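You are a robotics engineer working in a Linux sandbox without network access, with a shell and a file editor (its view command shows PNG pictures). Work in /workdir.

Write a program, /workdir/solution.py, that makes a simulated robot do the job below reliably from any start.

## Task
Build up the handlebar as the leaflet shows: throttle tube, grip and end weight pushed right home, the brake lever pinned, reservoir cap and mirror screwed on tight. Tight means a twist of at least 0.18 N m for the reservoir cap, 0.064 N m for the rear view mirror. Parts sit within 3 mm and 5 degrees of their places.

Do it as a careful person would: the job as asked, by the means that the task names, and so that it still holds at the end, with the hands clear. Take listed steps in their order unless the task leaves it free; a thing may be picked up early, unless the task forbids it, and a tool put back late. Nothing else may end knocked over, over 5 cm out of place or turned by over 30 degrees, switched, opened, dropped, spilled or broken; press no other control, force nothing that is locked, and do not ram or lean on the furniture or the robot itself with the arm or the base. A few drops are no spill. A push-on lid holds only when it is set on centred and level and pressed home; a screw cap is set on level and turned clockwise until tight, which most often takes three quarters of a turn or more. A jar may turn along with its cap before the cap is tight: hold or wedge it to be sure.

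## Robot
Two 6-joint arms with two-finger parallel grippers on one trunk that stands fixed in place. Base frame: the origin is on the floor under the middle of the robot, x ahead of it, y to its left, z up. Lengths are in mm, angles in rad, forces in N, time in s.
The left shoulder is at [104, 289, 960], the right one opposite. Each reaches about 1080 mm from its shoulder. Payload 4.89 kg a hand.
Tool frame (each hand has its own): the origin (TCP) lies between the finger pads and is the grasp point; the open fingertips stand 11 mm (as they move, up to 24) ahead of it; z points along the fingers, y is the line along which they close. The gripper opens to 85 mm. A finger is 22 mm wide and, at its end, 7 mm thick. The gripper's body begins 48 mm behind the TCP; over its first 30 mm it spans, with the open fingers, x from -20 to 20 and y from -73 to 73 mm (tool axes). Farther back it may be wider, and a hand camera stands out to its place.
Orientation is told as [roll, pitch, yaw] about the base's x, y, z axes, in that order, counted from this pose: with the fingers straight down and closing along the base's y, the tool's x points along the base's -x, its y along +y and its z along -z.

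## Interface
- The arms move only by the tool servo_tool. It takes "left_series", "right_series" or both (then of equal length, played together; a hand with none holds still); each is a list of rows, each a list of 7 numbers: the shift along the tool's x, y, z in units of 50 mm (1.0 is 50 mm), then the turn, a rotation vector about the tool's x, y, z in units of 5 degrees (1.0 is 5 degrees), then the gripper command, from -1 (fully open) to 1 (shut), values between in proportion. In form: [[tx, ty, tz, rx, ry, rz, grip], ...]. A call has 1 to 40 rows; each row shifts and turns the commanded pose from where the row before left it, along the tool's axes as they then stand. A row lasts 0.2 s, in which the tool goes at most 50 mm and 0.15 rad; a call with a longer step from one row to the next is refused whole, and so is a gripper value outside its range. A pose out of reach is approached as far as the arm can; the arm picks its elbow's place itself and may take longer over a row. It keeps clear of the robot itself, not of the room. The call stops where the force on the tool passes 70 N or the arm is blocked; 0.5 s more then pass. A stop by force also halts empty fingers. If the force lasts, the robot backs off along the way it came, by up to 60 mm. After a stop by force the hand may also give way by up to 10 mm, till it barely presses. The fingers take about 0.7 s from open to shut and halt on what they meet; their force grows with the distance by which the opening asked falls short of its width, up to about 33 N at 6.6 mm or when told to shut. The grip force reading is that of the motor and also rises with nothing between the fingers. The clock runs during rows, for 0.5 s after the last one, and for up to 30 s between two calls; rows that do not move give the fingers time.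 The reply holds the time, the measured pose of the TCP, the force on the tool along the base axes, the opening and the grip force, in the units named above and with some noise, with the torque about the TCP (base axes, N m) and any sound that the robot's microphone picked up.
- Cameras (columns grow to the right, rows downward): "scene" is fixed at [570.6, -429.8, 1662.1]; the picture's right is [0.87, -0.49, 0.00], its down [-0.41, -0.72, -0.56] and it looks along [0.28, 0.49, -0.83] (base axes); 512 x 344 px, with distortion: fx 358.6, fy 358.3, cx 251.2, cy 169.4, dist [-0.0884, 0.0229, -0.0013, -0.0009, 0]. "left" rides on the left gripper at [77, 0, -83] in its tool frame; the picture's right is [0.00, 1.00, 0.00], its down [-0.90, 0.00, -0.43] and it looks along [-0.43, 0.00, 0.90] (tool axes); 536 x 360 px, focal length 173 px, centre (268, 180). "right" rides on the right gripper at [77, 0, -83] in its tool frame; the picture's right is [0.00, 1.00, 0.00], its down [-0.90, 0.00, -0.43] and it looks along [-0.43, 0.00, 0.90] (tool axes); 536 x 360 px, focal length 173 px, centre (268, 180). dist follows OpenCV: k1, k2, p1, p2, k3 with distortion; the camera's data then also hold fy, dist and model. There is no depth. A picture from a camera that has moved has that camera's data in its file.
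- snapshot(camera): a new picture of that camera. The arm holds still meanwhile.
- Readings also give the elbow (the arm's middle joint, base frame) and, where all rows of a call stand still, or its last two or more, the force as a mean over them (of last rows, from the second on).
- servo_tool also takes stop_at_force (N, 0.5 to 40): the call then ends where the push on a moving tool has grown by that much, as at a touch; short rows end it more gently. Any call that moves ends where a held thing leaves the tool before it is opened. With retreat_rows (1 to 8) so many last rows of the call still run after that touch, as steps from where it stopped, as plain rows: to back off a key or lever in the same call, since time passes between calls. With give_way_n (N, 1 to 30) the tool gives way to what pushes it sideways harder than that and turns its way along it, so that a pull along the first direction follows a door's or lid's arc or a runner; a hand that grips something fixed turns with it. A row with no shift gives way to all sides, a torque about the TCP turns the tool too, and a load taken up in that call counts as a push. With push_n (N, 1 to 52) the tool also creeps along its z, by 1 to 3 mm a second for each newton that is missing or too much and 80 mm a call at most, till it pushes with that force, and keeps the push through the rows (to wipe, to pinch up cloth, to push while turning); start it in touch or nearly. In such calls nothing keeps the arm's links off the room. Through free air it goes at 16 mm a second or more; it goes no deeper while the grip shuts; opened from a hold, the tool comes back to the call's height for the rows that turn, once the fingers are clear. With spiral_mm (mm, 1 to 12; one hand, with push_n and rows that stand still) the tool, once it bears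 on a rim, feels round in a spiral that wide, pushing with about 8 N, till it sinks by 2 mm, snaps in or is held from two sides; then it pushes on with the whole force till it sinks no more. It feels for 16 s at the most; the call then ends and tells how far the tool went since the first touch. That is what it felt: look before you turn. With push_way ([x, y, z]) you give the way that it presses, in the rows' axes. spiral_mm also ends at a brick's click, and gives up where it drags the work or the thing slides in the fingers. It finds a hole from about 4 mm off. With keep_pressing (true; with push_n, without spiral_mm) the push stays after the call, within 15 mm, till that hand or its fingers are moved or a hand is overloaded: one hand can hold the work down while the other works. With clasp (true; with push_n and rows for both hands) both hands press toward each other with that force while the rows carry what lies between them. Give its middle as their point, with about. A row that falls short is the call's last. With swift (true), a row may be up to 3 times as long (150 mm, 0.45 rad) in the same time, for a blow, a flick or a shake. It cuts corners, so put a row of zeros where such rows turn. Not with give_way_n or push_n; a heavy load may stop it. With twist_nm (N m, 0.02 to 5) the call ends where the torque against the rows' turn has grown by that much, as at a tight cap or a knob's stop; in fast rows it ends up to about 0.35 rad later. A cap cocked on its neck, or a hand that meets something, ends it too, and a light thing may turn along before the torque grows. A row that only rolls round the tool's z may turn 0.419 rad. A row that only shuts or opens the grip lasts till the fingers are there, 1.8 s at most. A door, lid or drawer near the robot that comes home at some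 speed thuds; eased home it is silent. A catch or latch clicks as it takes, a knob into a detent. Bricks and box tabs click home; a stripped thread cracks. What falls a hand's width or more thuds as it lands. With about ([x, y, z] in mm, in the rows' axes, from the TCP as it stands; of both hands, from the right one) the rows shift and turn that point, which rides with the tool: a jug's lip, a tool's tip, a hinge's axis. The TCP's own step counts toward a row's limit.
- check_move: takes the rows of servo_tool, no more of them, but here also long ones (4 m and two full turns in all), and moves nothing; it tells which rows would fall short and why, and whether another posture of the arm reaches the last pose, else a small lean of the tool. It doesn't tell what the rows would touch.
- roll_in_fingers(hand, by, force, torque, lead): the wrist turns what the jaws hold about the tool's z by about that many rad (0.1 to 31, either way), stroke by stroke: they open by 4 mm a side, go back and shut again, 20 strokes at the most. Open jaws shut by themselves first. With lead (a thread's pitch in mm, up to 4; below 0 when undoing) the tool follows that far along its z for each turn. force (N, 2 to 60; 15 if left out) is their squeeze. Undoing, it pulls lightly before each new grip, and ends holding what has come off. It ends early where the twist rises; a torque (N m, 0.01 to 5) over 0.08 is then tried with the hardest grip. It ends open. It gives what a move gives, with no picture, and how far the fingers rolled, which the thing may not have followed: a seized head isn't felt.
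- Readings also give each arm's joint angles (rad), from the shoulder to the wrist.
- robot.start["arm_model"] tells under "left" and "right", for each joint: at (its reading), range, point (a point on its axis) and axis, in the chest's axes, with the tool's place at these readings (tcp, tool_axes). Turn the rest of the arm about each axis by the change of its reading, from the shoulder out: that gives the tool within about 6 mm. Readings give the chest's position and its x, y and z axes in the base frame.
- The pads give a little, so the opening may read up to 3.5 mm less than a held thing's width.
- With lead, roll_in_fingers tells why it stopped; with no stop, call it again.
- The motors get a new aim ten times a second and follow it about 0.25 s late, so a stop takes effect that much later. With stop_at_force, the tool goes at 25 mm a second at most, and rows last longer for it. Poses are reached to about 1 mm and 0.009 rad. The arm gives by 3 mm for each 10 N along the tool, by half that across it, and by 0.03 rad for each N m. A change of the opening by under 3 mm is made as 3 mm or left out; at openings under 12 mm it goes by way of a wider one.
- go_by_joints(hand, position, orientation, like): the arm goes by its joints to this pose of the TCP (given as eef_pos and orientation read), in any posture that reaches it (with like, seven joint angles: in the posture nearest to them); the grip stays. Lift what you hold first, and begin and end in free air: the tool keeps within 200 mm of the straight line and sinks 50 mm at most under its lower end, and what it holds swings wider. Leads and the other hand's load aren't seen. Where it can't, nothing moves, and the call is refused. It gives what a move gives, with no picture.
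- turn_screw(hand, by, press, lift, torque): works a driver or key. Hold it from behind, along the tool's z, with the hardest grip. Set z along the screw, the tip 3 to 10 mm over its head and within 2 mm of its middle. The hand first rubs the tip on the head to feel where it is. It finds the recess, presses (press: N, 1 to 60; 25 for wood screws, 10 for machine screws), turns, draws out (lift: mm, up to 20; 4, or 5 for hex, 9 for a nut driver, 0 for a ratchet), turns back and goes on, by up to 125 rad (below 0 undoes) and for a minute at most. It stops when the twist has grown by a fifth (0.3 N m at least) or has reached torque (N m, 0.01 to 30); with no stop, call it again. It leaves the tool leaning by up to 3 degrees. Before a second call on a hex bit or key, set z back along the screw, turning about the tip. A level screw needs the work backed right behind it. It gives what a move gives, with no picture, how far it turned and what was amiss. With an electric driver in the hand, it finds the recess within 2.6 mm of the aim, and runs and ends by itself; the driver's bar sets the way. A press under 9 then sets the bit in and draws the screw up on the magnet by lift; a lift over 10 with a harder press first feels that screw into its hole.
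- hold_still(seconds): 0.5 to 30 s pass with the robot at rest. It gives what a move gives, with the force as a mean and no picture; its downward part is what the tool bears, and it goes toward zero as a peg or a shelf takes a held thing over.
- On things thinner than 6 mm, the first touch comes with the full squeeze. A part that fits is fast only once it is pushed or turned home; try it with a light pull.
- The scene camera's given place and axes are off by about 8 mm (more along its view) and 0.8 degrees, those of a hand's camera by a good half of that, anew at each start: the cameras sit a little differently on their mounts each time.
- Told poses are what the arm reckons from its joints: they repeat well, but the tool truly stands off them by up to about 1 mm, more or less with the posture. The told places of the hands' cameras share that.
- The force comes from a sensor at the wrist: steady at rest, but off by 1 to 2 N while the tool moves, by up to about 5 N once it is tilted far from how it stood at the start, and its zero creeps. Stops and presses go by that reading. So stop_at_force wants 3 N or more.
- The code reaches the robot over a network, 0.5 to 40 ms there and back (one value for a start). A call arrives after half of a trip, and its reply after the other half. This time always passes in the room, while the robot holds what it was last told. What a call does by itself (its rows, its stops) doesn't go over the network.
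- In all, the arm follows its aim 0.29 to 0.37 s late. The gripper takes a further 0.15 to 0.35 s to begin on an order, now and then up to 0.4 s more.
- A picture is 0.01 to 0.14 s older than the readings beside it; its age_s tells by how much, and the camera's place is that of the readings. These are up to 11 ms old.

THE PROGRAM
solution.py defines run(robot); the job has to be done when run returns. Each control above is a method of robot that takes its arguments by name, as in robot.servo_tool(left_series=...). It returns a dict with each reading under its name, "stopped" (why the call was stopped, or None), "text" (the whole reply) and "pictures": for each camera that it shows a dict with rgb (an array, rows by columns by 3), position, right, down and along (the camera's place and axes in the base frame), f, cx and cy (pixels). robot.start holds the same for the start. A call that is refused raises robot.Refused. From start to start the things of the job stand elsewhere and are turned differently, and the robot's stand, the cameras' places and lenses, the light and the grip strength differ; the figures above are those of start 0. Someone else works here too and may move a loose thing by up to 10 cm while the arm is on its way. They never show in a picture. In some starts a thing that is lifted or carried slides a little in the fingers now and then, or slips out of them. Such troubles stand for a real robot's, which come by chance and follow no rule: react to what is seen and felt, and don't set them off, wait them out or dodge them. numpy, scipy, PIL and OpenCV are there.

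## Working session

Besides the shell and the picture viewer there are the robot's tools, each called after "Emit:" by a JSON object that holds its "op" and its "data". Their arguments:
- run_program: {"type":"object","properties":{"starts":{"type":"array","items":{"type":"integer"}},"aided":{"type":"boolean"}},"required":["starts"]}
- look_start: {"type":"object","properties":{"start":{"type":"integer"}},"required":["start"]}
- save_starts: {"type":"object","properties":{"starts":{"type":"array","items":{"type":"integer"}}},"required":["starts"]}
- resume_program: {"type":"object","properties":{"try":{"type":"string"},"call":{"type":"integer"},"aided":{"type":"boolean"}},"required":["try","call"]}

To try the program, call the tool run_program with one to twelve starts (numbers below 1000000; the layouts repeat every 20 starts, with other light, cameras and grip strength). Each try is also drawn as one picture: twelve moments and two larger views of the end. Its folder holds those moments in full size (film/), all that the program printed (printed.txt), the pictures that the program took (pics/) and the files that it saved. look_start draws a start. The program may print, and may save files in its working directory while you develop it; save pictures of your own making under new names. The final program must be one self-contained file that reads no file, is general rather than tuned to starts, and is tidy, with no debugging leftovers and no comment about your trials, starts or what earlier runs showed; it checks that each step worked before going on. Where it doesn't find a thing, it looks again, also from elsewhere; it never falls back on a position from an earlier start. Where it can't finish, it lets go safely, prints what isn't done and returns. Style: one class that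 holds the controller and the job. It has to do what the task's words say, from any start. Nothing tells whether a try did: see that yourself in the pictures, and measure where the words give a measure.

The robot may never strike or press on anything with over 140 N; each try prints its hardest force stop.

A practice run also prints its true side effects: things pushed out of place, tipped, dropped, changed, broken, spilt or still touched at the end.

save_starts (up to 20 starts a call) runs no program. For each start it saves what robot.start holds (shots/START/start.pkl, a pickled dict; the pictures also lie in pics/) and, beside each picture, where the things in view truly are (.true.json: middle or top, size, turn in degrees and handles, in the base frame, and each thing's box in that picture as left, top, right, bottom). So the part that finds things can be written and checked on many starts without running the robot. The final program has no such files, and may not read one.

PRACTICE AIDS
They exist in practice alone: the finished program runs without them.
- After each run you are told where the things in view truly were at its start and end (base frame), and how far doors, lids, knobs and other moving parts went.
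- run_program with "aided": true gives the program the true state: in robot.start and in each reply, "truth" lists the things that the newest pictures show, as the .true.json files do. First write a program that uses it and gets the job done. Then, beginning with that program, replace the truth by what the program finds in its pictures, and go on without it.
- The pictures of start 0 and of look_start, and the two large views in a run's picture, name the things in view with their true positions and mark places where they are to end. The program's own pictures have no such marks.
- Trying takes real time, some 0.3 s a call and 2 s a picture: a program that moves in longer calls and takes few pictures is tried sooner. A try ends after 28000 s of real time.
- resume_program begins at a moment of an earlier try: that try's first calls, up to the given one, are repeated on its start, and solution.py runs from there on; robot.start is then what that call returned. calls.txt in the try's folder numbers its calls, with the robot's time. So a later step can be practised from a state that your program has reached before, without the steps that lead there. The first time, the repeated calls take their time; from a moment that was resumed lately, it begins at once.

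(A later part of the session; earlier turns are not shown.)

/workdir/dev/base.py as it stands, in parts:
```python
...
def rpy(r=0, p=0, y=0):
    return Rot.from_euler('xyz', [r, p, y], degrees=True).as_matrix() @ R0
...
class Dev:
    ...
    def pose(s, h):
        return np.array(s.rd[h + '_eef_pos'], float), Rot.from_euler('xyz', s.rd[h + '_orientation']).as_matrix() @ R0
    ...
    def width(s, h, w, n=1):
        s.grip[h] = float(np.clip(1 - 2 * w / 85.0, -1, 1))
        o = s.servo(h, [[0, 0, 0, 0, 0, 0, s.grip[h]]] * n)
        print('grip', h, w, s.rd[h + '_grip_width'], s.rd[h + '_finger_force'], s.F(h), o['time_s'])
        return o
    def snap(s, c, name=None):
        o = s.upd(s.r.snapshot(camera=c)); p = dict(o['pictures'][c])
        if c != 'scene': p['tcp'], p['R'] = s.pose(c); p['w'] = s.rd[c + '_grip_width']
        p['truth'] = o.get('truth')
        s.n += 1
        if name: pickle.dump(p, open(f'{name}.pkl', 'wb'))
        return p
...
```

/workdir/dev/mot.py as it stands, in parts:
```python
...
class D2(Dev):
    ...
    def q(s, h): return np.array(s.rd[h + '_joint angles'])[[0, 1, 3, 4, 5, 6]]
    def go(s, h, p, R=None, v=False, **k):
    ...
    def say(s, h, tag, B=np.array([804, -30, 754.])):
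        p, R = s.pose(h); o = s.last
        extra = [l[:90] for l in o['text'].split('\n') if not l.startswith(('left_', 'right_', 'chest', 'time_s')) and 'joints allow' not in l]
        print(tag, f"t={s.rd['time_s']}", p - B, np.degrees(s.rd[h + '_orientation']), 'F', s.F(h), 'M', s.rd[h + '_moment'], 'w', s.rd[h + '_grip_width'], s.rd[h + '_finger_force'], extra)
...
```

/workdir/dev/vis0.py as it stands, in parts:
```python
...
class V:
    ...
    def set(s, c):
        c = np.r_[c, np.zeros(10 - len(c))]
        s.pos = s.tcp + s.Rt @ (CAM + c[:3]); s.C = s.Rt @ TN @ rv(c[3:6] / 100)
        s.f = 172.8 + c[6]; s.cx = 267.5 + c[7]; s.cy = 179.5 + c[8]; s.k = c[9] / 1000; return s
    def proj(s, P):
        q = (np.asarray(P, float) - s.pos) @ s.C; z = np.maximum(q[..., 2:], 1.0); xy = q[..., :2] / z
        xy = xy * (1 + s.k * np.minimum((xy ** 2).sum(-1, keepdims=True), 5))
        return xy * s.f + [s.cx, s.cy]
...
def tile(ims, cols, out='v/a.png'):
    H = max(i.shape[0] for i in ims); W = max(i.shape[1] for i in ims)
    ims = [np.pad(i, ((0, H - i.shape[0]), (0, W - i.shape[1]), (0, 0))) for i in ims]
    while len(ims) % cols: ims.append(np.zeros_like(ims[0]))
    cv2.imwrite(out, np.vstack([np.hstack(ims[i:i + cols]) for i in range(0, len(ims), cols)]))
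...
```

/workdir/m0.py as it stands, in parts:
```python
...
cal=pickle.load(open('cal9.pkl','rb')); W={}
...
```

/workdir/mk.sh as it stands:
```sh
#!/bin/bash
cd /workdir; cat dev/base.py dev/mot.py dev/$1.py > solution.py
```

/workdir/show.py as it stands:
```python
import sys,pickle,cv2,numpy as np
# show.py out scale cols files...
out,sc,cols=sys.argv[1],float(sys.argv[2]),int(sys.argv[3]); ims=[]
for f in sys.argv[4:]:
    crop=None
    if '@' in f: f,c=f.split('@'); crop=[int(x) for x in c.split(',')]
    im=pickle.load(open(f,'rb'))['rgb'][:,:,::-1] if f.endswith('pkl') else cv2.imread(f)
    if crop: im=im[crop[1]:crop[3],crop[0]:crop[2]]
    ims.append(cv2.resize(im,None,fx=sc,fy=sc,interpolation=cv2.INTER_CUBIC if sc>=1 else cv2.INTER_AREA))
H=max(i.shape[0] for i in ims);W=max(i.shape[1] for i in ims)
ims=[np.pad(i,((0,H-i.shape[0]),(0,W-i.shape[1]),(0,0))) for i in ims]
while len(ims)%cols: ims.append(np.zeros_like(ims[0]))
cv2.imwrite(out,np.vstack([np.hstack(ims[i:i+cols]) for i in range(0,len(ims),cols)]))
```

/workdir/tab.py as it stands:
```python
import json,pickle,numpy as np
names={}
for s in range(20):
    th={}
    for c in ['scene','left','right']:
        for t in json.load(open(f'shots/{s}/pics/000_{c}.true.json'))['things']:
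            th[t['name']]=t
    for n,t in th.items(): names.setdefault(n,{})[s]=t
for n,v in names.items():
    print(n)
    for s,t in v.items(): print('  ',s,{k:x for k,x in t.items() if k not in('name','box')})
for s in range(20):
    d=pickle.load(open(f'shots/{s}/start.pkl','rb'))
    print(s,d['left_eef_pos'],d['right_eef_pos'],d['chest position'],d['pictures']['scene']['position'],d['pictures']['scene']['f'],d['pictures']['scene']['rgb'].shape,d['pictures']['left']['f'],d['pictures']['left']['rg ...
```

```bash
cd /workdir; python3 tab.py 2>/dev/null | sed -n '/^handlebar leaflet/,$p' | cut -c1-170 | awk 'NR<9 || NR>21' | head -32; python3 - <<'EOF'
import pickle
d=pickle.load(open('shots/0/start.pkl','rb')); print(d['arm_model']['left']); print({k:v for k,v in d['pictures']['left'].items() if k!='rgb'}); print([k for k in d])
EOF
cat > dev/e25.py <<'EOF'
def run(robot):
    d = D2(robot); L = 'left'; h = 'right'; P = np.array([620, 60, 1000.])
    d.go(h, [480, -330, 1100], rpy()); d.go(L, P, rpy())
    Rr = Rot.from_euler('x', 60, degrees=True).as_matrix() @ rpy(0, 0, 90)
    d.go(h, [600, -110, 1090], Rr); d.say(h, 'obs')
    for n, yaw, w in [('a', 0, 85), ('b', 90, 85), ('c', 90, 30), ('d', -90, 0)]:
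        d.go(L, P, rpy(0, 0, yaw)); d.width(L, w); p = d.snap(h); p['other'] = d.pose(L), d.rd[L + '_grip_width'], d.q(L); pickle.dump(p, open(n + '.pkl', 'wb'))
    o = robot.check_move(right_series=[[0, 0, 1, 0, 0, 0, -1]] * 5); print({k: v for k, v in o.items() if k != 'pictures'})
EOF
./mk.sh e25
```

```text
{'at': [-0.3255, 0.14504, 0.0, 1.59575, 1.74027, 1.56957, -0.32463], 'range': [[-2.96706, 2.96706], [-1.65806, 1.95477], [0.0, 0.0], [0.03491, 2.86234], [-1.15192, 4.76475], [-2.96706, 2.96706], [-3.05433, 3.05433]], 'point': [[60.0, 420.0, 0.0], [104.1, 289.2, 0.0], [104.1, 289.2, 0.0], [120.5, 433.0, 420.5], [486.5, 556.5, 354.2], [527.1, 436.2, 354.2], [621.9, 468.0, 254.1]], 'axis': [[0.0, 0.0, -1.0], [-0.3197, 0.9475, 0.0], [0.0, 0.0, 0.0], [-0.3197, 0.9475, 0.0], [0.3197, -0.9475, 0.0], [0.9475, 0.3197, -0.0006], [0.0002, 0.0013, 1.0]], 'slides': [False, False, False, False, False, False, False], 'tcp': [621.8, 467.9, 112.1], 'tool_axes': [[-1.0, -0.0009, 0.0002], [-0.0009, 1.0, -0.0013], [-0.0002, -0.0013, -1.0]]}
{'position': array([ 545. ,  467.4, 1154.6]), 'right': array([-1.5e-03,  1.0e+00,  2.0e-04]), 'down': array([0.9025, 0.0012, 0.4308]), 'along': array([ 4.308e-01,  7.000e-04, -9.025e-01]), 'f': 172.8, 'cx': 268.0, 'cy': 180.0, 'age_s': 0.039}
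['stopped', 'text', 'time_s', 'left_eef_pos', 'left_orientation', 'left_contact_force', 'left_moment', 'left_grip_width', 'left_finger_force', 'left_joint angles', 'left_elbow', 'right_eef_pos', 'right_orientation', 'right_contact_force', 'right_moment', 'right_grip_width', 'right_finger_force', 'right_joint angles', 'right_elbow', 'chest position', 'chest axes', 'pictures', 'arm_model']
```

Emit:
{"op": "run_program", "data": {"starts": [9], "aided": true}}

```text
start 9: the program ran to its end; ended at 23 s after 17 calls; force stops 0; side effects: none; picture: runs/028_start9/film.png
truly, at the start (base frame, mm): throttle tube middle [709.0, -288.0, 782.0], turned -39.0 degrees; rubber grip middle [709.0, 200.0, 786.0], turned -119.0 degrees; bar end weight middle [689.0, -126.0, 776.0], turned -93.0 degrees; brake lever middle [911.0, -265.0, 770.0], turned -90.0 degrees; pivot pin middle [974.0, -115.0, 756.0], turned -118.0 degrees; rubber diaphragm middle [777.0, 249.0, 760.0], turned -164.0 degrees; diaphragm plate middle [813.0, 320.0, 759.0], turned 178.0 degrees; reservoir cap middle [869.0, 195.0, 763.0], turned -90.0 degrees; rear view mirror middle [929.0, 265.0, 835.0], turned -90.0 degrees
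truly, at the end (base frame, mm): throttle tube middle [709.0, -288.0, 782.0], turned -39.0 degrees; rubber grip middle [709.0, 200.0, 786.0], turned -119.0 degrees; bar end weight middle [689.0, -126.0, 776.0], turned -93.0 degrees; brake lever middle [911.0, -265.0, 770.0], turned -90.0 degrees; pivot pin middle [974.0, -115.0, 756.0], turned -118.0 degrees; rubber diaphragm middle [777.0, 249.0, 760.0], turned -164.0 degrees; diaphragm plate middle [813.0, 320.0, 759.0], turned 178.0 degrees; reservoir cap middle [869.0, 195.0, 763.0], turned -90.0 degrees; rear view mirror middle [929.0, 265.0, 835.0], turned -90.0 degrees; handlebar middle [819.0, -4.0, 812.0], turned -90.0 degrees; handlebar board middle [804.0, -30.0, 761.0], turned -90.0 degrees
obs t=6.8 [-204.3  -79.2  335.9] [ -0.29 -60.1   90.13] F [-0.8  4.1  1.4] M [-0.49, -0.08, -0.18] w 85.1 0.1 []
grip left 85 85.1 0.1 [ 0.2  0.1 -0.1] 8.6
grip left 85 85.1 0.1 [0.1 0.1 0.3] 12.6
grip left 30 29.9 0.0 [0.3 0.1 0.3] 15.1
grip left 0 0.0 30.3 [ 0.4 -0.1  0. ] 23.0
{'stopped': None, 'text': 'every row is in reach', 'every row is in reach': '', 'truth': [{'name': 'throttle tube', 'centre': [709.0, -288.0, 782.0], 'size': [34.0, 34.0, 125.0], 'yaw': -39.0, 'tilt': 90, 'foot_top_z': [765.0, 799.0]}, {'name': 'rubber grip', 'centre': [709.0, 200.0, 786.0], 'size': [44.0, 44.0, 119.0], 'yaw': -119.0, 'tilt': 90, 'foot_top_z': [764.0, 808.0]}, {'name': 'bar end weight', 'centre': [689.0, -126.0, 776.0], 'size': [30.0, 30.0, 60.0], 'yaw': -93.0, 'tilt': 90, 'foot_top_z': [761.0, 791.0]}, {'name': 'brake lever', 'centre': [911.0, -265.0, 770.0], 'size': [162.0, 46.0, 16.0], 'yaw': -90.0, 'tilt': 0, 'foot_top_z': [762.0, 778.0]}, {'name': 'pivot pin', 'centre': [974.0, -115.0, 756.0], 'size': [13.0, 13.0, 32.0], 'yaw':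 -118.0, 'tilt': 0, 'foot_top_z': [740.0, 772.0]}, {'name': 'rubber diaphragm', 'centre': [777.0, 249.0, 760.0], 'size': [40.0, 40.0, 12.0], 'yaw': -164.0, 'tilt': 0, 'foot_top_z': [754.0, 766.0]}, {'name': 'diaphragm plate', 'centre': [813.0, 320.0, 759.0], 'size': [38.0, 38.0, 11.0], 'yaw': 178.0, 'tilt': 0, 'foot_top_z': [754.0, 765.0]}, {'name': 'reservoir cap', 'centre': [869.0, 195.0, 763.0], 'size': [50.0, 50.0, 18.0], 'yaw': -90.0, 'tilt': 0, 'foot_top_z': [754.0, 772.0]}, {'name': 'rear view mirror', 'centre': [929.0, 265.0, 835.0], 'size': [96.0, 16.0, 161.0], 'yaw': -90.0, 'tilt': 0, 'foot_top_z': [755.0, 916.0]}, {'name': 'handlebar', 'centre': [819.0, -4.0, 812.0], 'size': [288.0, 126.0, 116.0], 'yaw': -90.0, 'tilt': 0, 'foot_top_z': [754.0, 870.0]}, {'name': 'handlebar board', 'centre': [804.0, -30.0, 761.0], 'size': [720.0, 330.0, 43.0], 'yaw': -90.0, 'tilt': 0, 'foot_top_z': [740.0, 783.0]}]}
```

```bash
cd /workdir; python3 show.py v/a.png 1.5 2 runs/028_start9/{a,b,c,d}.pkl
```

```text
(no output)
```

View /workdir/v/a.png

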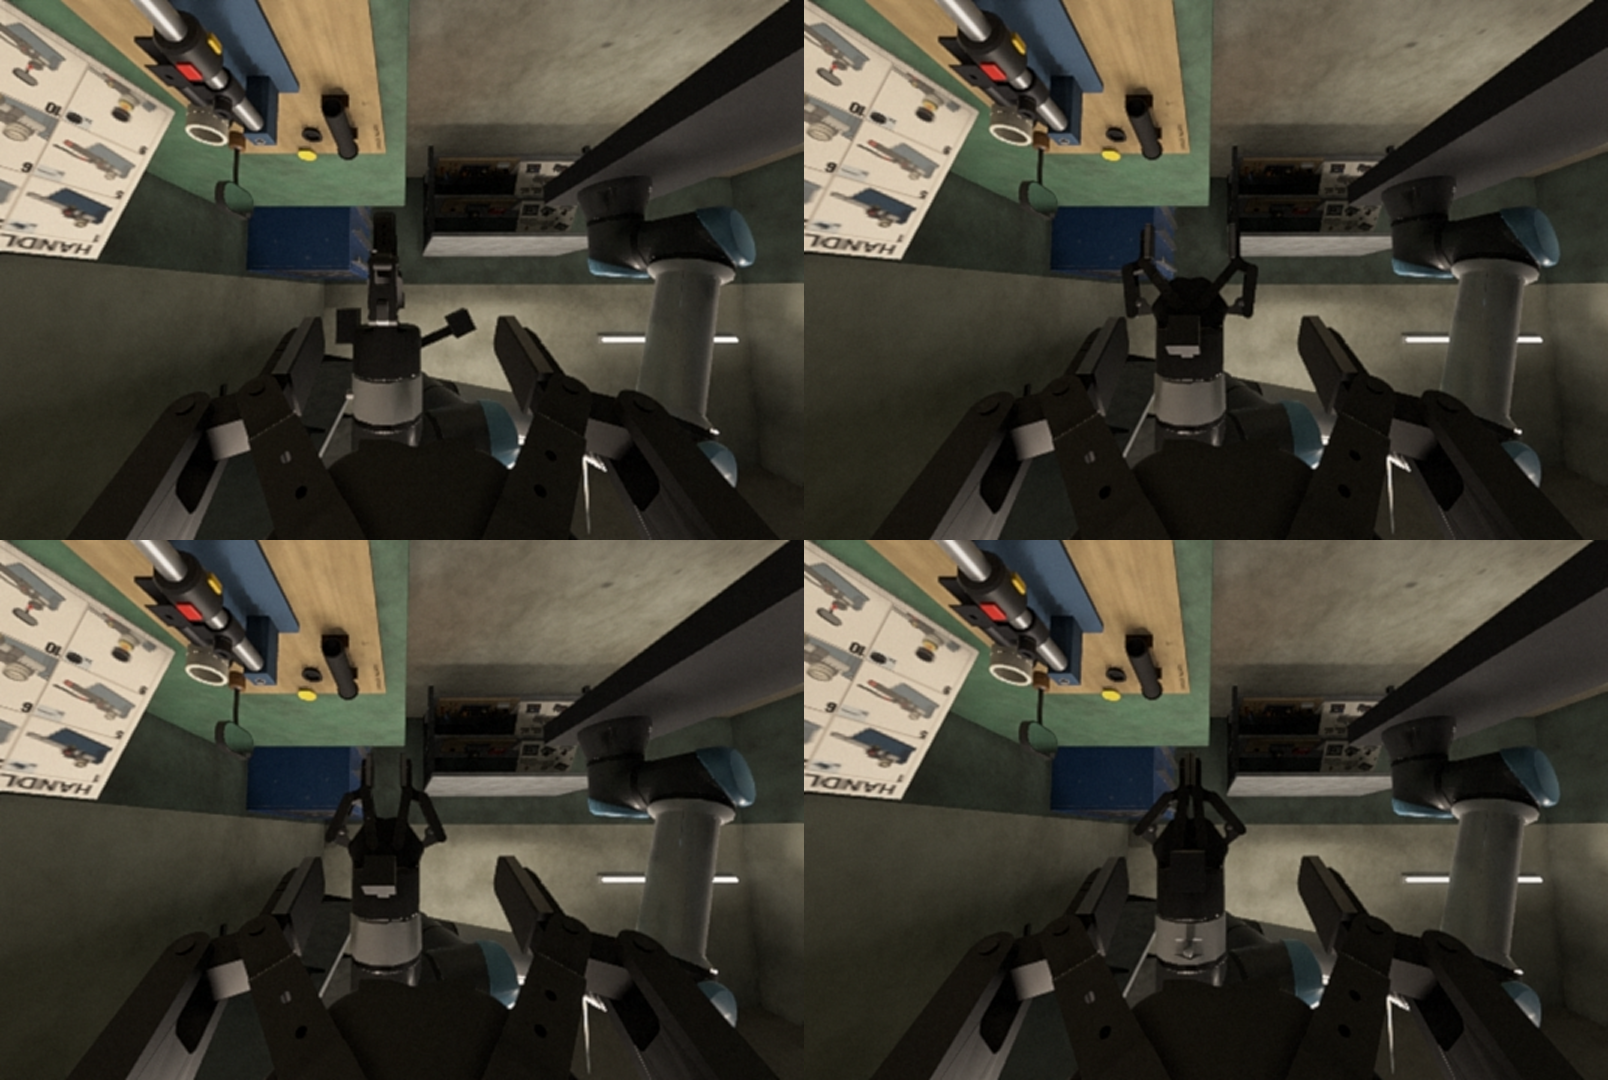

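```bash
mkdir -p /workdir/src; cd /workdir; cat > src/a_geo.py <<'EOF'
"""Builds up a motorcycle handlebar with two arms and their hand cameras.

Lengths are in mm and poses are 4 x 4 matrices. Every thing is a list of convex solids, which serve
to find it in pictures, to tell what hides it and to keep the hands clear of it.
"""
from collections import namedtuple
from functools import lru_cache
from itertools import product

import cv2
import numpy as np
from scipy.ndimage import gaussian_filter1d
from scipy.spatial import ConvexHull
from scipy.spatial.transform import Rotation

X, Y, Z = np.eye(3)
Solid = namedtuple("Solid", "points planes colour middle reach")


def unit(vector):
    return np.asarray(vector, float) / np.linalg.norm(vector)


def shift(*offset):
    pose = np.eye(4)
    pose[:3, 3] = np.hstack(offset)
    return pose


def spin(axis, degrees, about=(0, 0, 0)):
    pose = np.eye(4)
    pose[:3, :3] = cv2.Rodrigues(unit(axis) * np.radians(degrees))[0]
    pose[:3, 3] = about - pose[:3, :3] @ about
    return pose


def frame(origin, z, x):
    """The pose at origin with this z axis and its x axis as near to x as can be."""
    z = unit(z)
    x = unit(x - z * np.dot(x, z))
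    pose = shift(origin)
    pose[:3, :3] = np.column_stack([x, np.cross(z, x), z])
    return pose


def inverse(pose):
    return np.linalg.inv(pose)


def carry(pose, points):
    return np.asarray(points, float) @ pose[:3, :3].T + pose[:3, 3]


def angle(a, b):
    return np.degrees(np.arccos(np.clip(unit(a) @ unit(b), -1, 1)))


def turn_between(start, end):
    """The rotation vector (base axes, rad) that turns the one pose's axes into the other's."""
    return Rotation.from_matrix(end[:3, :3] @ start[:3, :3].T).as_rotvec()


def solid(points, colour=None):
    points = np.asarray(points, float)
    hull = ConvexHull(points)
    middle = (points.min(0) + points.max(0)) / 2
    return Solid(points[hull.vertices], np.unique(hull.equations.round(4), axis=0), colour, middle,
                 np.linalg.norm(points - middle, axis=1).max())


def block(xs, ys, zs, colour=None):
    return solid(list(product(xs, ys, zs)), colour)


def ring(middle, axis, radius, count=32):
    across = unit(np.cross(axis, X if abs(unit(axis)[0]) < 0.9 else Y))
    turns = np.arange(count)[:, None] * 2 * np.pi / count
    return middle + radius * (np.cos(turns) * across + np.sin(turns) * np.cross(unit(axis), across))


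def rod(start, end, radius, colour=None, count=32):
    axis = np.subtract(end, start)
    return solid(np.vstack([ring(start, axis, radius, count), ring(end, axis, radius, count)]), colour)


def turned(colour, *profile):
    """A solid of revolution about z, from pairs of height and radius."""
    return solid(np.vstack([ring(Z * height, Z, radius) for height, radius in profile]), colour)


def rounded(corners, radius, axis, ends, colour=None):
    """A slab along an axis whose outline runs round circles at these corners."""
    return solid(np.vstack([ring(corner + axis * end, axis, radius, 24) for corner in corners for end in ends]), colour)


def distance(piece, points):
    """How far points (in the solid's frame) lie outside a solid at the least; below 0 inside."""
    return (points @ piece.planes[:, :3].T + piece.planes[:, 3]).max(-1)


def crosses(piece, eye, points):
    """Which of the sight lines from eye to points pass through a solid (all in the solid's frame)."""
    rays = points - eye
    along = np.clip(rays @ (piece.middle - eye) / (rays ** 2).sum(1), 0, 1)
    near = np.linalg.norm(eye + rays * along[:, None] - piece.middle, axis=1) < piece.reach
    if near.any():
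        slope = rays[near] @ piece.planes[:, :3].T
        cut = -(piece.planes[:, :3] @ eye + piece.planes[:, 3]) / np.where(slope == 0, 1e-9, slope)
        near[near] = np.where(slope < 0, cut, 0).max(1) < np.where(slope >= 0, cut, 1).min(1).clip(None, 1)
    return near

EOF
cat > src/b_shapes.py <<'EOF'

# The hand, in its tool frame.
CAMERA = frame((77, 0, -83), (-0.4308, 0, 0.9024), Y)


def fingertip(opening):
    """How far the fingertips stand ahead of the TCP."""
    return np.sqrt(57.15 ** 2 - (opening / 2 - 5.2) ** 2) - 33.15


@lru_cache(maxsize=None)
def hand_shape(opening):
    gap, tip = opening / 2, fingertip(opening)
    swing = np.radians(39.2 - 46 * opening / 85)
    knuckle = (30.6 + 31.7 * np.cos(swing), -84 + 31.7 * np.sin(swing))

    def link(side, half, radius, *joints):
        return rounded([np.array([0, side * y, z]) for y, z in joints], radius, X, (-half, half))

    pieces = []
    for side in (-1, 1):
        pieces += [block((-11, 11), (side * gap, side * (gap + 7.5)), (tip - 38, tip)),
                   link(side, 13.5, 6, (gap + 7.7, tip - 44.5), (gap + 25.7, tip - 51), (gap + 9, tip - 27)),
                   link(side, 19.5, 6, (13.2, -78), (gap + 7.7, tip - 44.5)),
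                   link(side, 13.5, 7, (gap + 25.7, tip - 51), knuckle, (30.6, -84))]
    return pieces + [block((-31, 31), (-40, 40), (-100, -58)), rod(Z * -95, Z * -200, 40, count=12),
                     block((-60, -30), (-19, 19), (-122, -80)), block((36, 100), (-15, 15), (-116, -86))]


# The jig, with the origin on the board under the bar.
BAR = Z * 80
PIVOT = np.array([40, 50.3, 80])
RESERVOIR = np.array([43.7, 110.5, 0])
BOSS = np.array([0, 74, 0])
JIG = [rounded([np.array([x, y, 0]) for x in (-40, 70) for y in (-32, 162)], 8, Z, (0, 8), "blue"),
       block((-17, 17), (135, 165), (8, 95), "blue"),
       rod(BAR + Y * -118, BAR + Y * 166, 11, "steel"),
       rod(BAR + Y * 11, BAR + Y * 42, 21, "black"),
       block((-7, 7), (19.5, 33.5), (99, 104.6), "red"),
       block((-24, -19), (20, 33), (75, 85), "yellow"),
       rod(BAR + Y * 62, BAR + Y * 86, 17, "black"),
       rod(BOSS + Z * 90, BOSS + Z * 113, 10, "black"),
       block((26, 53), (24, 66), (71, 75.5), "black"),
       block((26, 53), (38, 66), (84.5, 89), "black"),
       block((10, 53), (62, 86), (71, 89), "black"),
       rod((43.7, 66, 80), (43.7, 125, 80), 10, "black"),
       rod(RESERVOIR + Z * 92, RESERVOIR + Z * 116, 22, "white")]

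# The board, with the origin in the middle of its top, and what holds the parts on it.
BOARD = [block((-165, 165), (-360, 360), (-14, 0), "wood")]
HOLDERS = [rod((125, -110, 0), (125, -110, 21), 7, "brown", 12), rod((125, 290, 0), (125, 290, 27), 12, "brown", 12)]

# The parts, each with the origin at its leading end and z pointing back along the way it goes on.
LEVER_LINE = [(6, -11), (12, -23), (22, -60), (20, -108), (26, -143)]
SHAPES = {
    "tube": [turned("white", (5, 13.3), (125, 13.3)), turned("white", (0, 17), (5, 17))],
    "grip": [turned("black", (5, 17.6), (119, 17.6)), turned("black", (0, 22), (5, 22))],
    "weight": [turned("red", (34, 15), (60, 15)), turned("steel", (0, 8.5), (34, 8.5))],
    "lever": [rounded([np.array([*a, 0]), np.array([*b, 0])], 5.5, Z, (-4, 4), "steel")
              for a, b in zip(LEVER_LINE, LEVER_LINE[1:])]
    + [block((-11, 11), (-11, 11), (-4, 4), "steel"),
       solid(np.vstack([ring((26, -143, 8 * np.sin(a)), Z, 8 * np.cos(a), 12) for a in np.linspace(-1.3, 1.3, 7)]), "steel")],
    "pin": [turned("brass", (20, 6.5), (32, 6.5)), turned("brass", (0, 3), (20, 3))],
    "diaphragm": [turned("black", (9, 20), (12, 20)), turned("black", (0, 17), (9, 17))],
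    "plate": [turned("yellow", (7, 19), (11, 19)), turned("yellow", (0, 12), (7, 12))],
    "cap": [turned("black", (0, 25), (18, 25))],
    "mirror": [rounded([np.array([0, y, z]) for y in (-19, 29) for z in (129, 137)], 24, X, (-8, 8), "black"),
               turned("black", (30, 4), (85, 4)), rod((0, 0, 85), (0, 4, 106), 4, "black"),
               turned("steel", (0, 4.5), (11, 4.5)), turned("steel", (11, 7), (30, 7))],
}

EOF
cat > o1.py <<'EOF'
exec(open('m0.py').read())
_unit=unit
exec(open('src/a_geo.py').read()); exec(open('src/b_shapes.py').read())
def load(path,hand,origin=True):
    p=pickle.load(open(path,'rb')); v=V(p,'tcp')
    if origin: v.tcp=v.tcp-cal[hand][6:9]
    v.p=p; return v.set(cal[hand][:6])
def draw(v,things,sc=3,crop=None,gain=.6,col=(0,255,0)):
    im=cv2.resize(np.clip(255*(v.rgb[:,:,::-1]/255)**gain,0,255).astype(np.uint8),None,fx=sc,fy=sc,interpolation=cv2.INTER_CUBIC)
    for pose,shape in things:
        for s in shape:
            P=carry(pose,s.points)
            if ((P-v.pos)@v.C[:,2]).min()<5: continue
            h=cv2.convexHull(((v.proj(P)+.5)*sc-.5).astype(np.float32))[:,0]
            for a,b in zip(h,np.roll(h,1,0)):
                n=max(1,int(np.linalg.norm(b-a)/5))
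                for t in np.arange(n)/n:
                    u=a+(b-a)*t
                    if 0<=u[0]<im.shape[1]-1 and 0<=u[1]<im.shape[0]-1: im[int(u[1]+.5),int(u[0]+.5)]=col
    if crop: im=im[crop[1]*sc:crop[3]*sc,crop[0]*sc:crop[2]*sc]
    return im
def around(v,P,w,h):
    u=v.proj(np.array(P,float)); x=int(np.clip(u[0]-w/2,0,536-w)); y=int(np.clip(u[1]-h/2,0,360-h)); return (x,y,x+w,y+h)
def T4(p,R): T=shift(p); T[:3,:3]=R; return T
I=np.eye(4)
START={'tube':frame((-95,-195.5,28),-Y,X),'grip':frame((-95,289.5,32),-Y,X),'weight':frame((-115,-66,22),-Y,X),'lever':shift(95,-165,16),'pin':shift(170,-85,-14),'diaphragm':shift(-27,279,0),'plate':shift(9,350,0),'cap':shift(65,225,0),'mirror':shift(125,290,1)}
ALL=[(I,JIG),(I,BOARD),(I,HOLDERS)]+[(START[n],SHAPES[n]) for n in START]
if __name__=='__main__':
    ims=[]
    for n in 'abc':
        v=load(f'runs/028_start9/{n}.pkl','right',False); (p,R),w,q=v.p['other']
        ims.append(draw(v,[(T4(p,R),hand_shape(w))],4,(190,130,340,300),.45))
    for n,w in [('w20',20),('w60',60),('w85',85)]:
        v=W[n]; ims.append(draw(v,[(T4(v.tcp,v.Rt),hand_shape(w))],2,(118,190,418,360),.45))
    tile(ims,3)
EOF
python3 o1.py
```

```text
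(no output)
```

View /workdir/v/a.png

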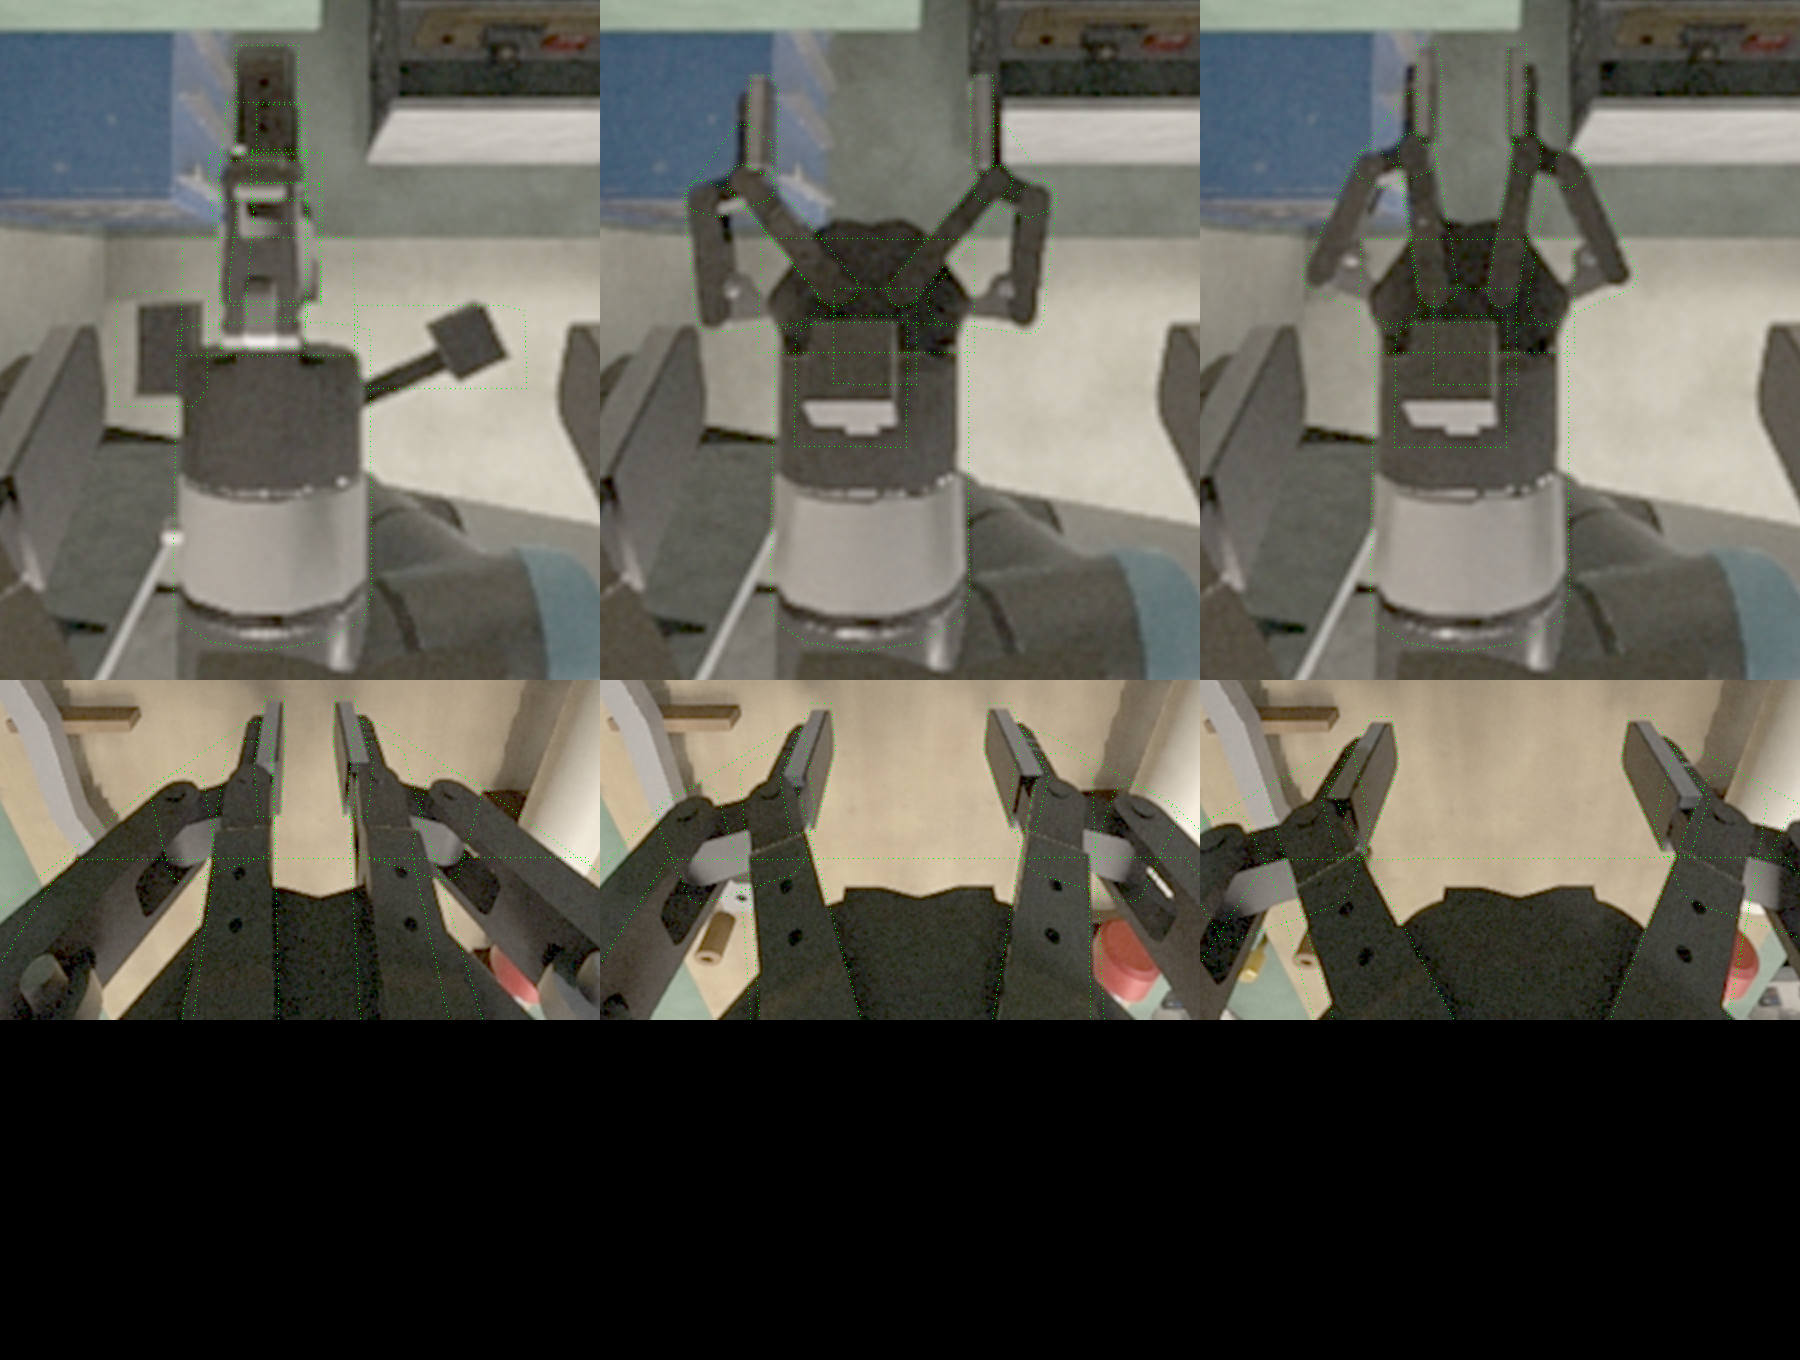

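```bash
cd /workdir; python3 - <<'EOF'
s=open('src/b_shapes.py').read()
s=s.replace("""                   link(side, 13.5, 6, (gap + 7.7, tip - 44.5), (gap + 25.7, tip - 51), (gap + 9, tip - 27)),
""","""                   block((-7, 7), (side * (gap + 4), side * (gap + 11)), (tip - 42, tip - 5)),
                   link(side, 13.5, 6, (gap + 7.7, tip - 44.5), (gap + 25.7, tip - 51)),
""")
s=s.replace("""    return pieces + [block((-31, 31), (-40, 40), (-100, -58)), rod(Z * -95, Z * -200, 40, count=12),
                     block((-60, -30), (-19, 19), (-122, -80)), block((36, 100), (-15, 15), (-116, -86))]
""","""    palm = solid([*product((-19, 19), (-20, 20), (-49,)), *product((-26, 26), (-42, 42), (-78, -104))])
    return pieces + [palm, rod(Z * -102, Z * -200, 39, count=12), block((-58, -30), (-19, 19), (-118, -80)),
                     block((36, 96), (-15, 15), (-116, -81))]
""")
open('src/b_shapes.py','w').write(s)
EOF
cat > o2.py <<'EOF'
exec(open('o1.py').read().split("if __name__")[0])
print({n:v.pos.round() for n,v in W.items()})
ims=[draw(W[n],ALL,4,around(W[n],(20,70,80),220,150),.5) for n in ['h0','h1','h2','h3','h5','h6']]
tile(ims,2)
EOF
python3 o2.py
```

```text
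{'top0': array([-66.,  -3., 339.]), 'top1': array([-66.,  56., 269.]), 'leaf1': array([ 25.,  -5., 329.]), 'h0': array([-56.,  37., 255.]), 'h1': array([  30., -151.,  255.]), 'h2': array([  69., -111.,  190.]), 'h3': array([  71., -156.,  116.]), 'h4': array([   4., -287.,  128.]), 'l0': array([  45., -224.,  154.]), 'l1': array([ 24., -93., 131.]), 't0': array([-145., -234.,  190.]), 'w0': array([-175.,  -99.,  170.]), 'g0': array([-139.,  231.,  181.]), 'd0': array([-61., 312., 139.]), 'm0': array([-97., 311., 101.]), 'h5': array([ 77., 175., 251.]), 'h6': array([ -9.,  92., 244.]), 'f0': array([ 54., -74., 126.]), 'f1': array([ 54., -41.,  95.]), 'f2': array([   4., -226.,  107.]), 'w20': array([  14., -350.,  129.]), 'w40': array([  14., -350.,  129.]), 'w60': array([  13., -351.,  129.]), 'w85': array([  14., -351.,  128.])}
```

View /workdir/v/a.png

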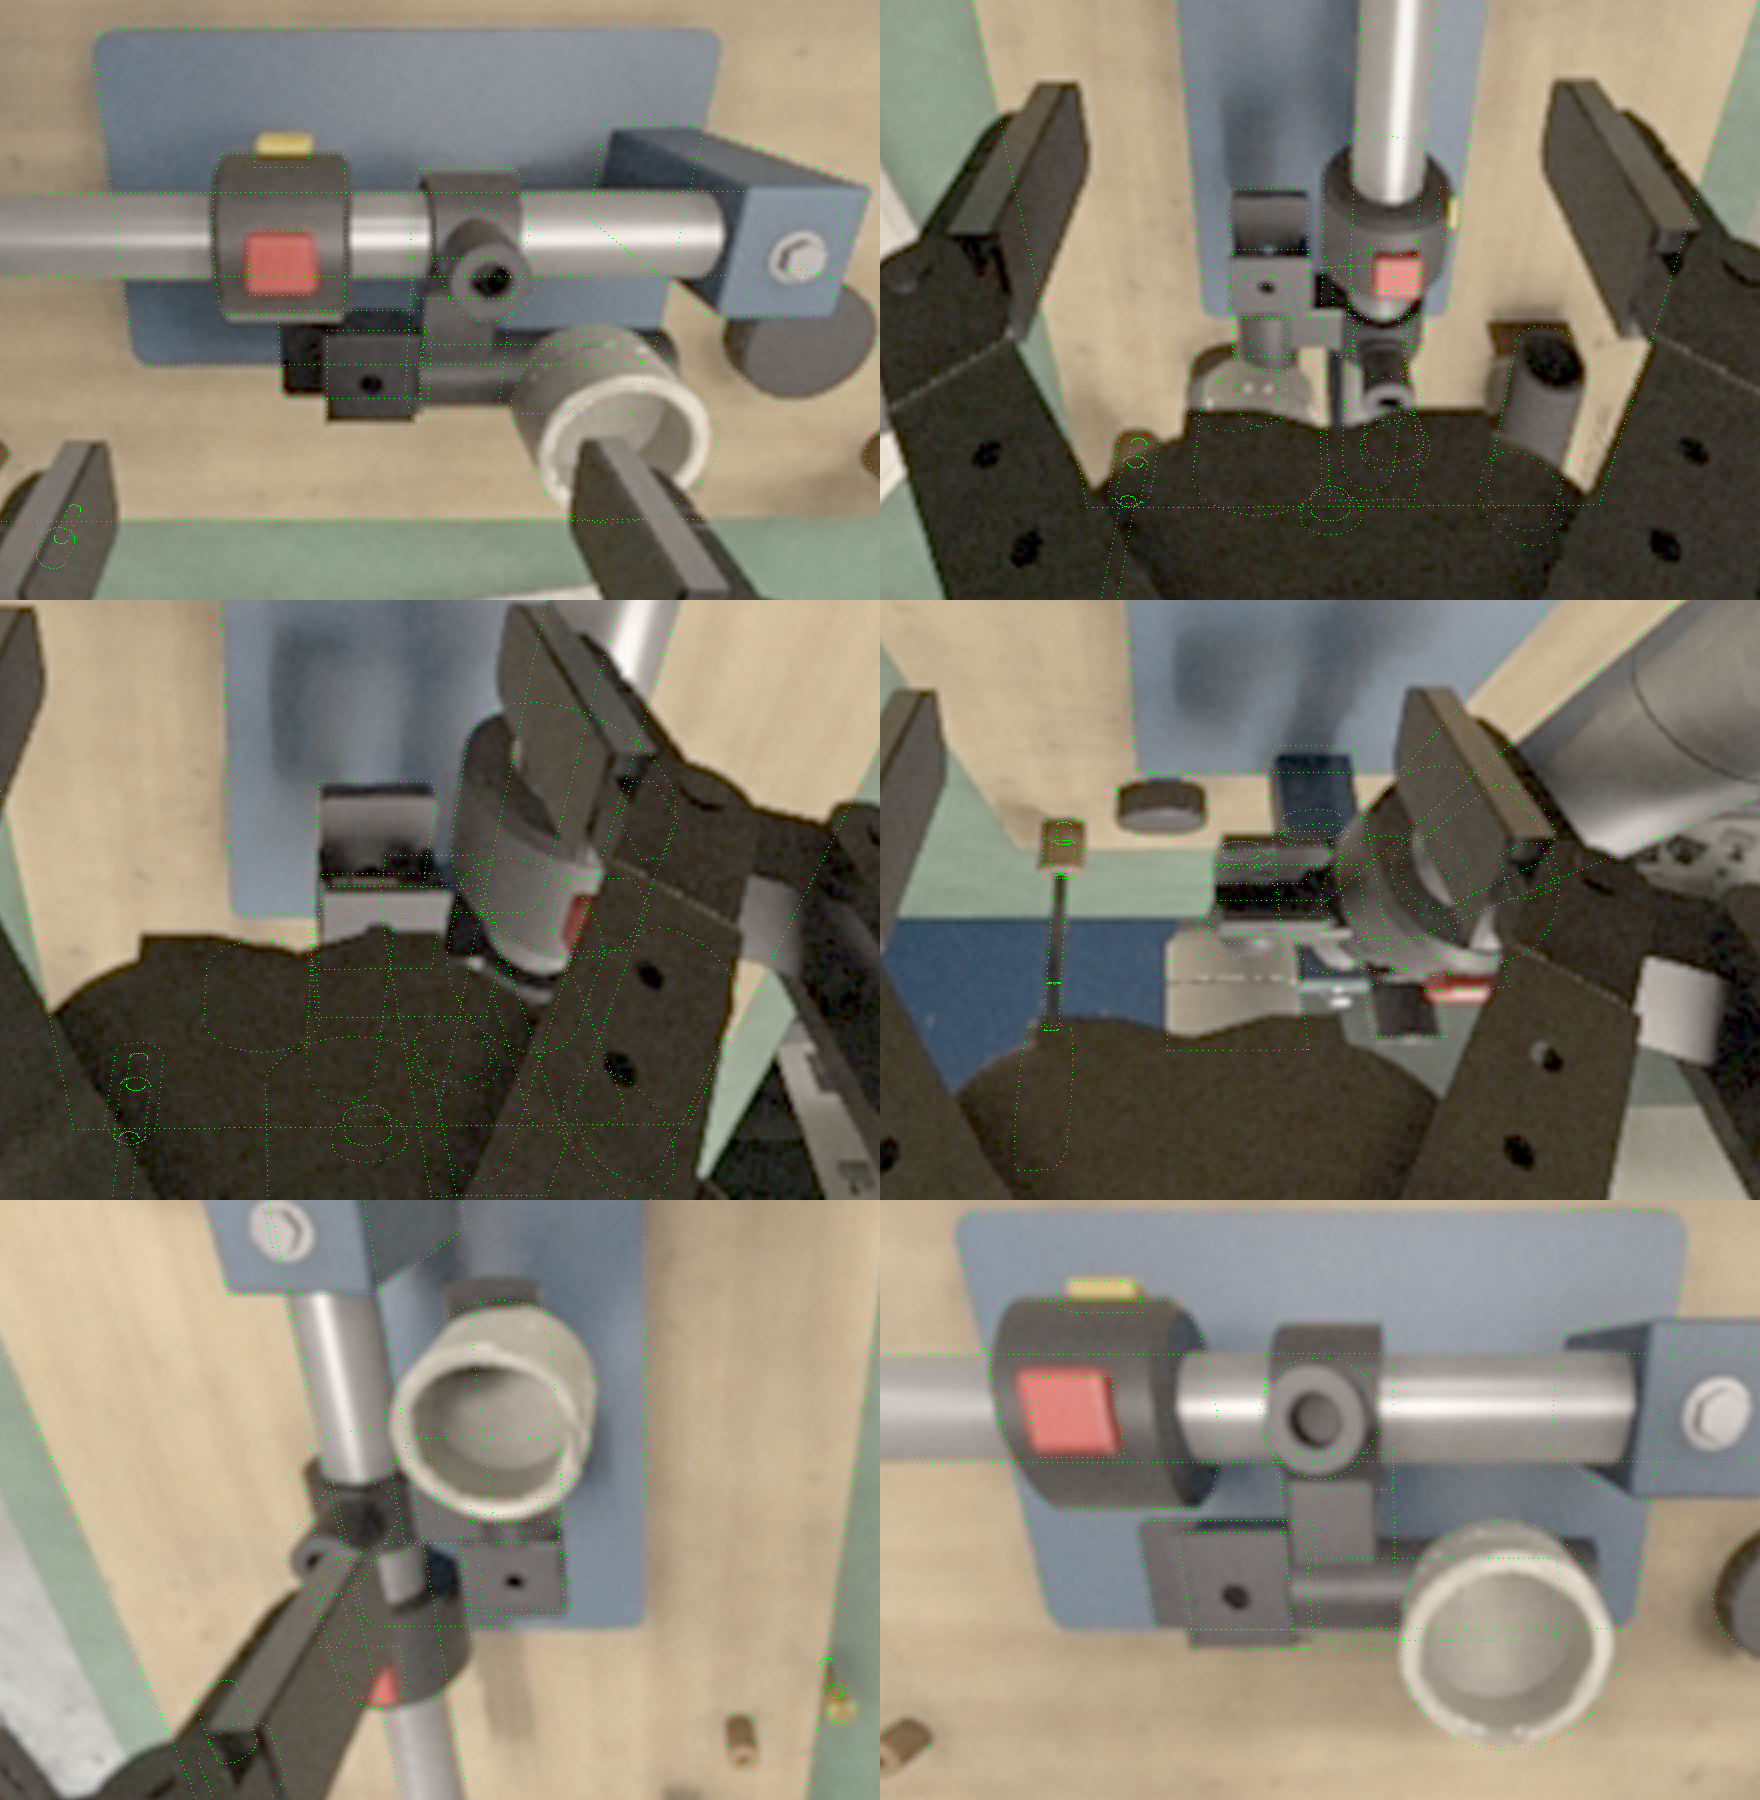

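```bash
cd /workdir; cat > o2.py <<'EOF'
exec(open('o1.py').read().split("if __name__")[0])
m1=load('runs/024_start9/m1.pkl','left'); m0=load('runs/024_start9/m0.pkl','left')
ims=[draw(v,ALL,sc,around(v,P,int(600/sc),int(500/sc)),.5) for v,P,sc in [(W['t0'],(-95,-258,28),3),(W['g0'],(-95,230,32),3),(W['w0'],(-115,-96,22),6),(W['l0'],(107,-235,16),3),(W['d0'],(-10,310,5),4),(W['m0'],(-10,310,5),4),(m0,(125,290,80),3),(m1,(125,290,40),5),(W['w20'],(-100,-200,20),3)]]
tile(ims,3)
EOF
python3 o2.py
```

```text
(no output)
```

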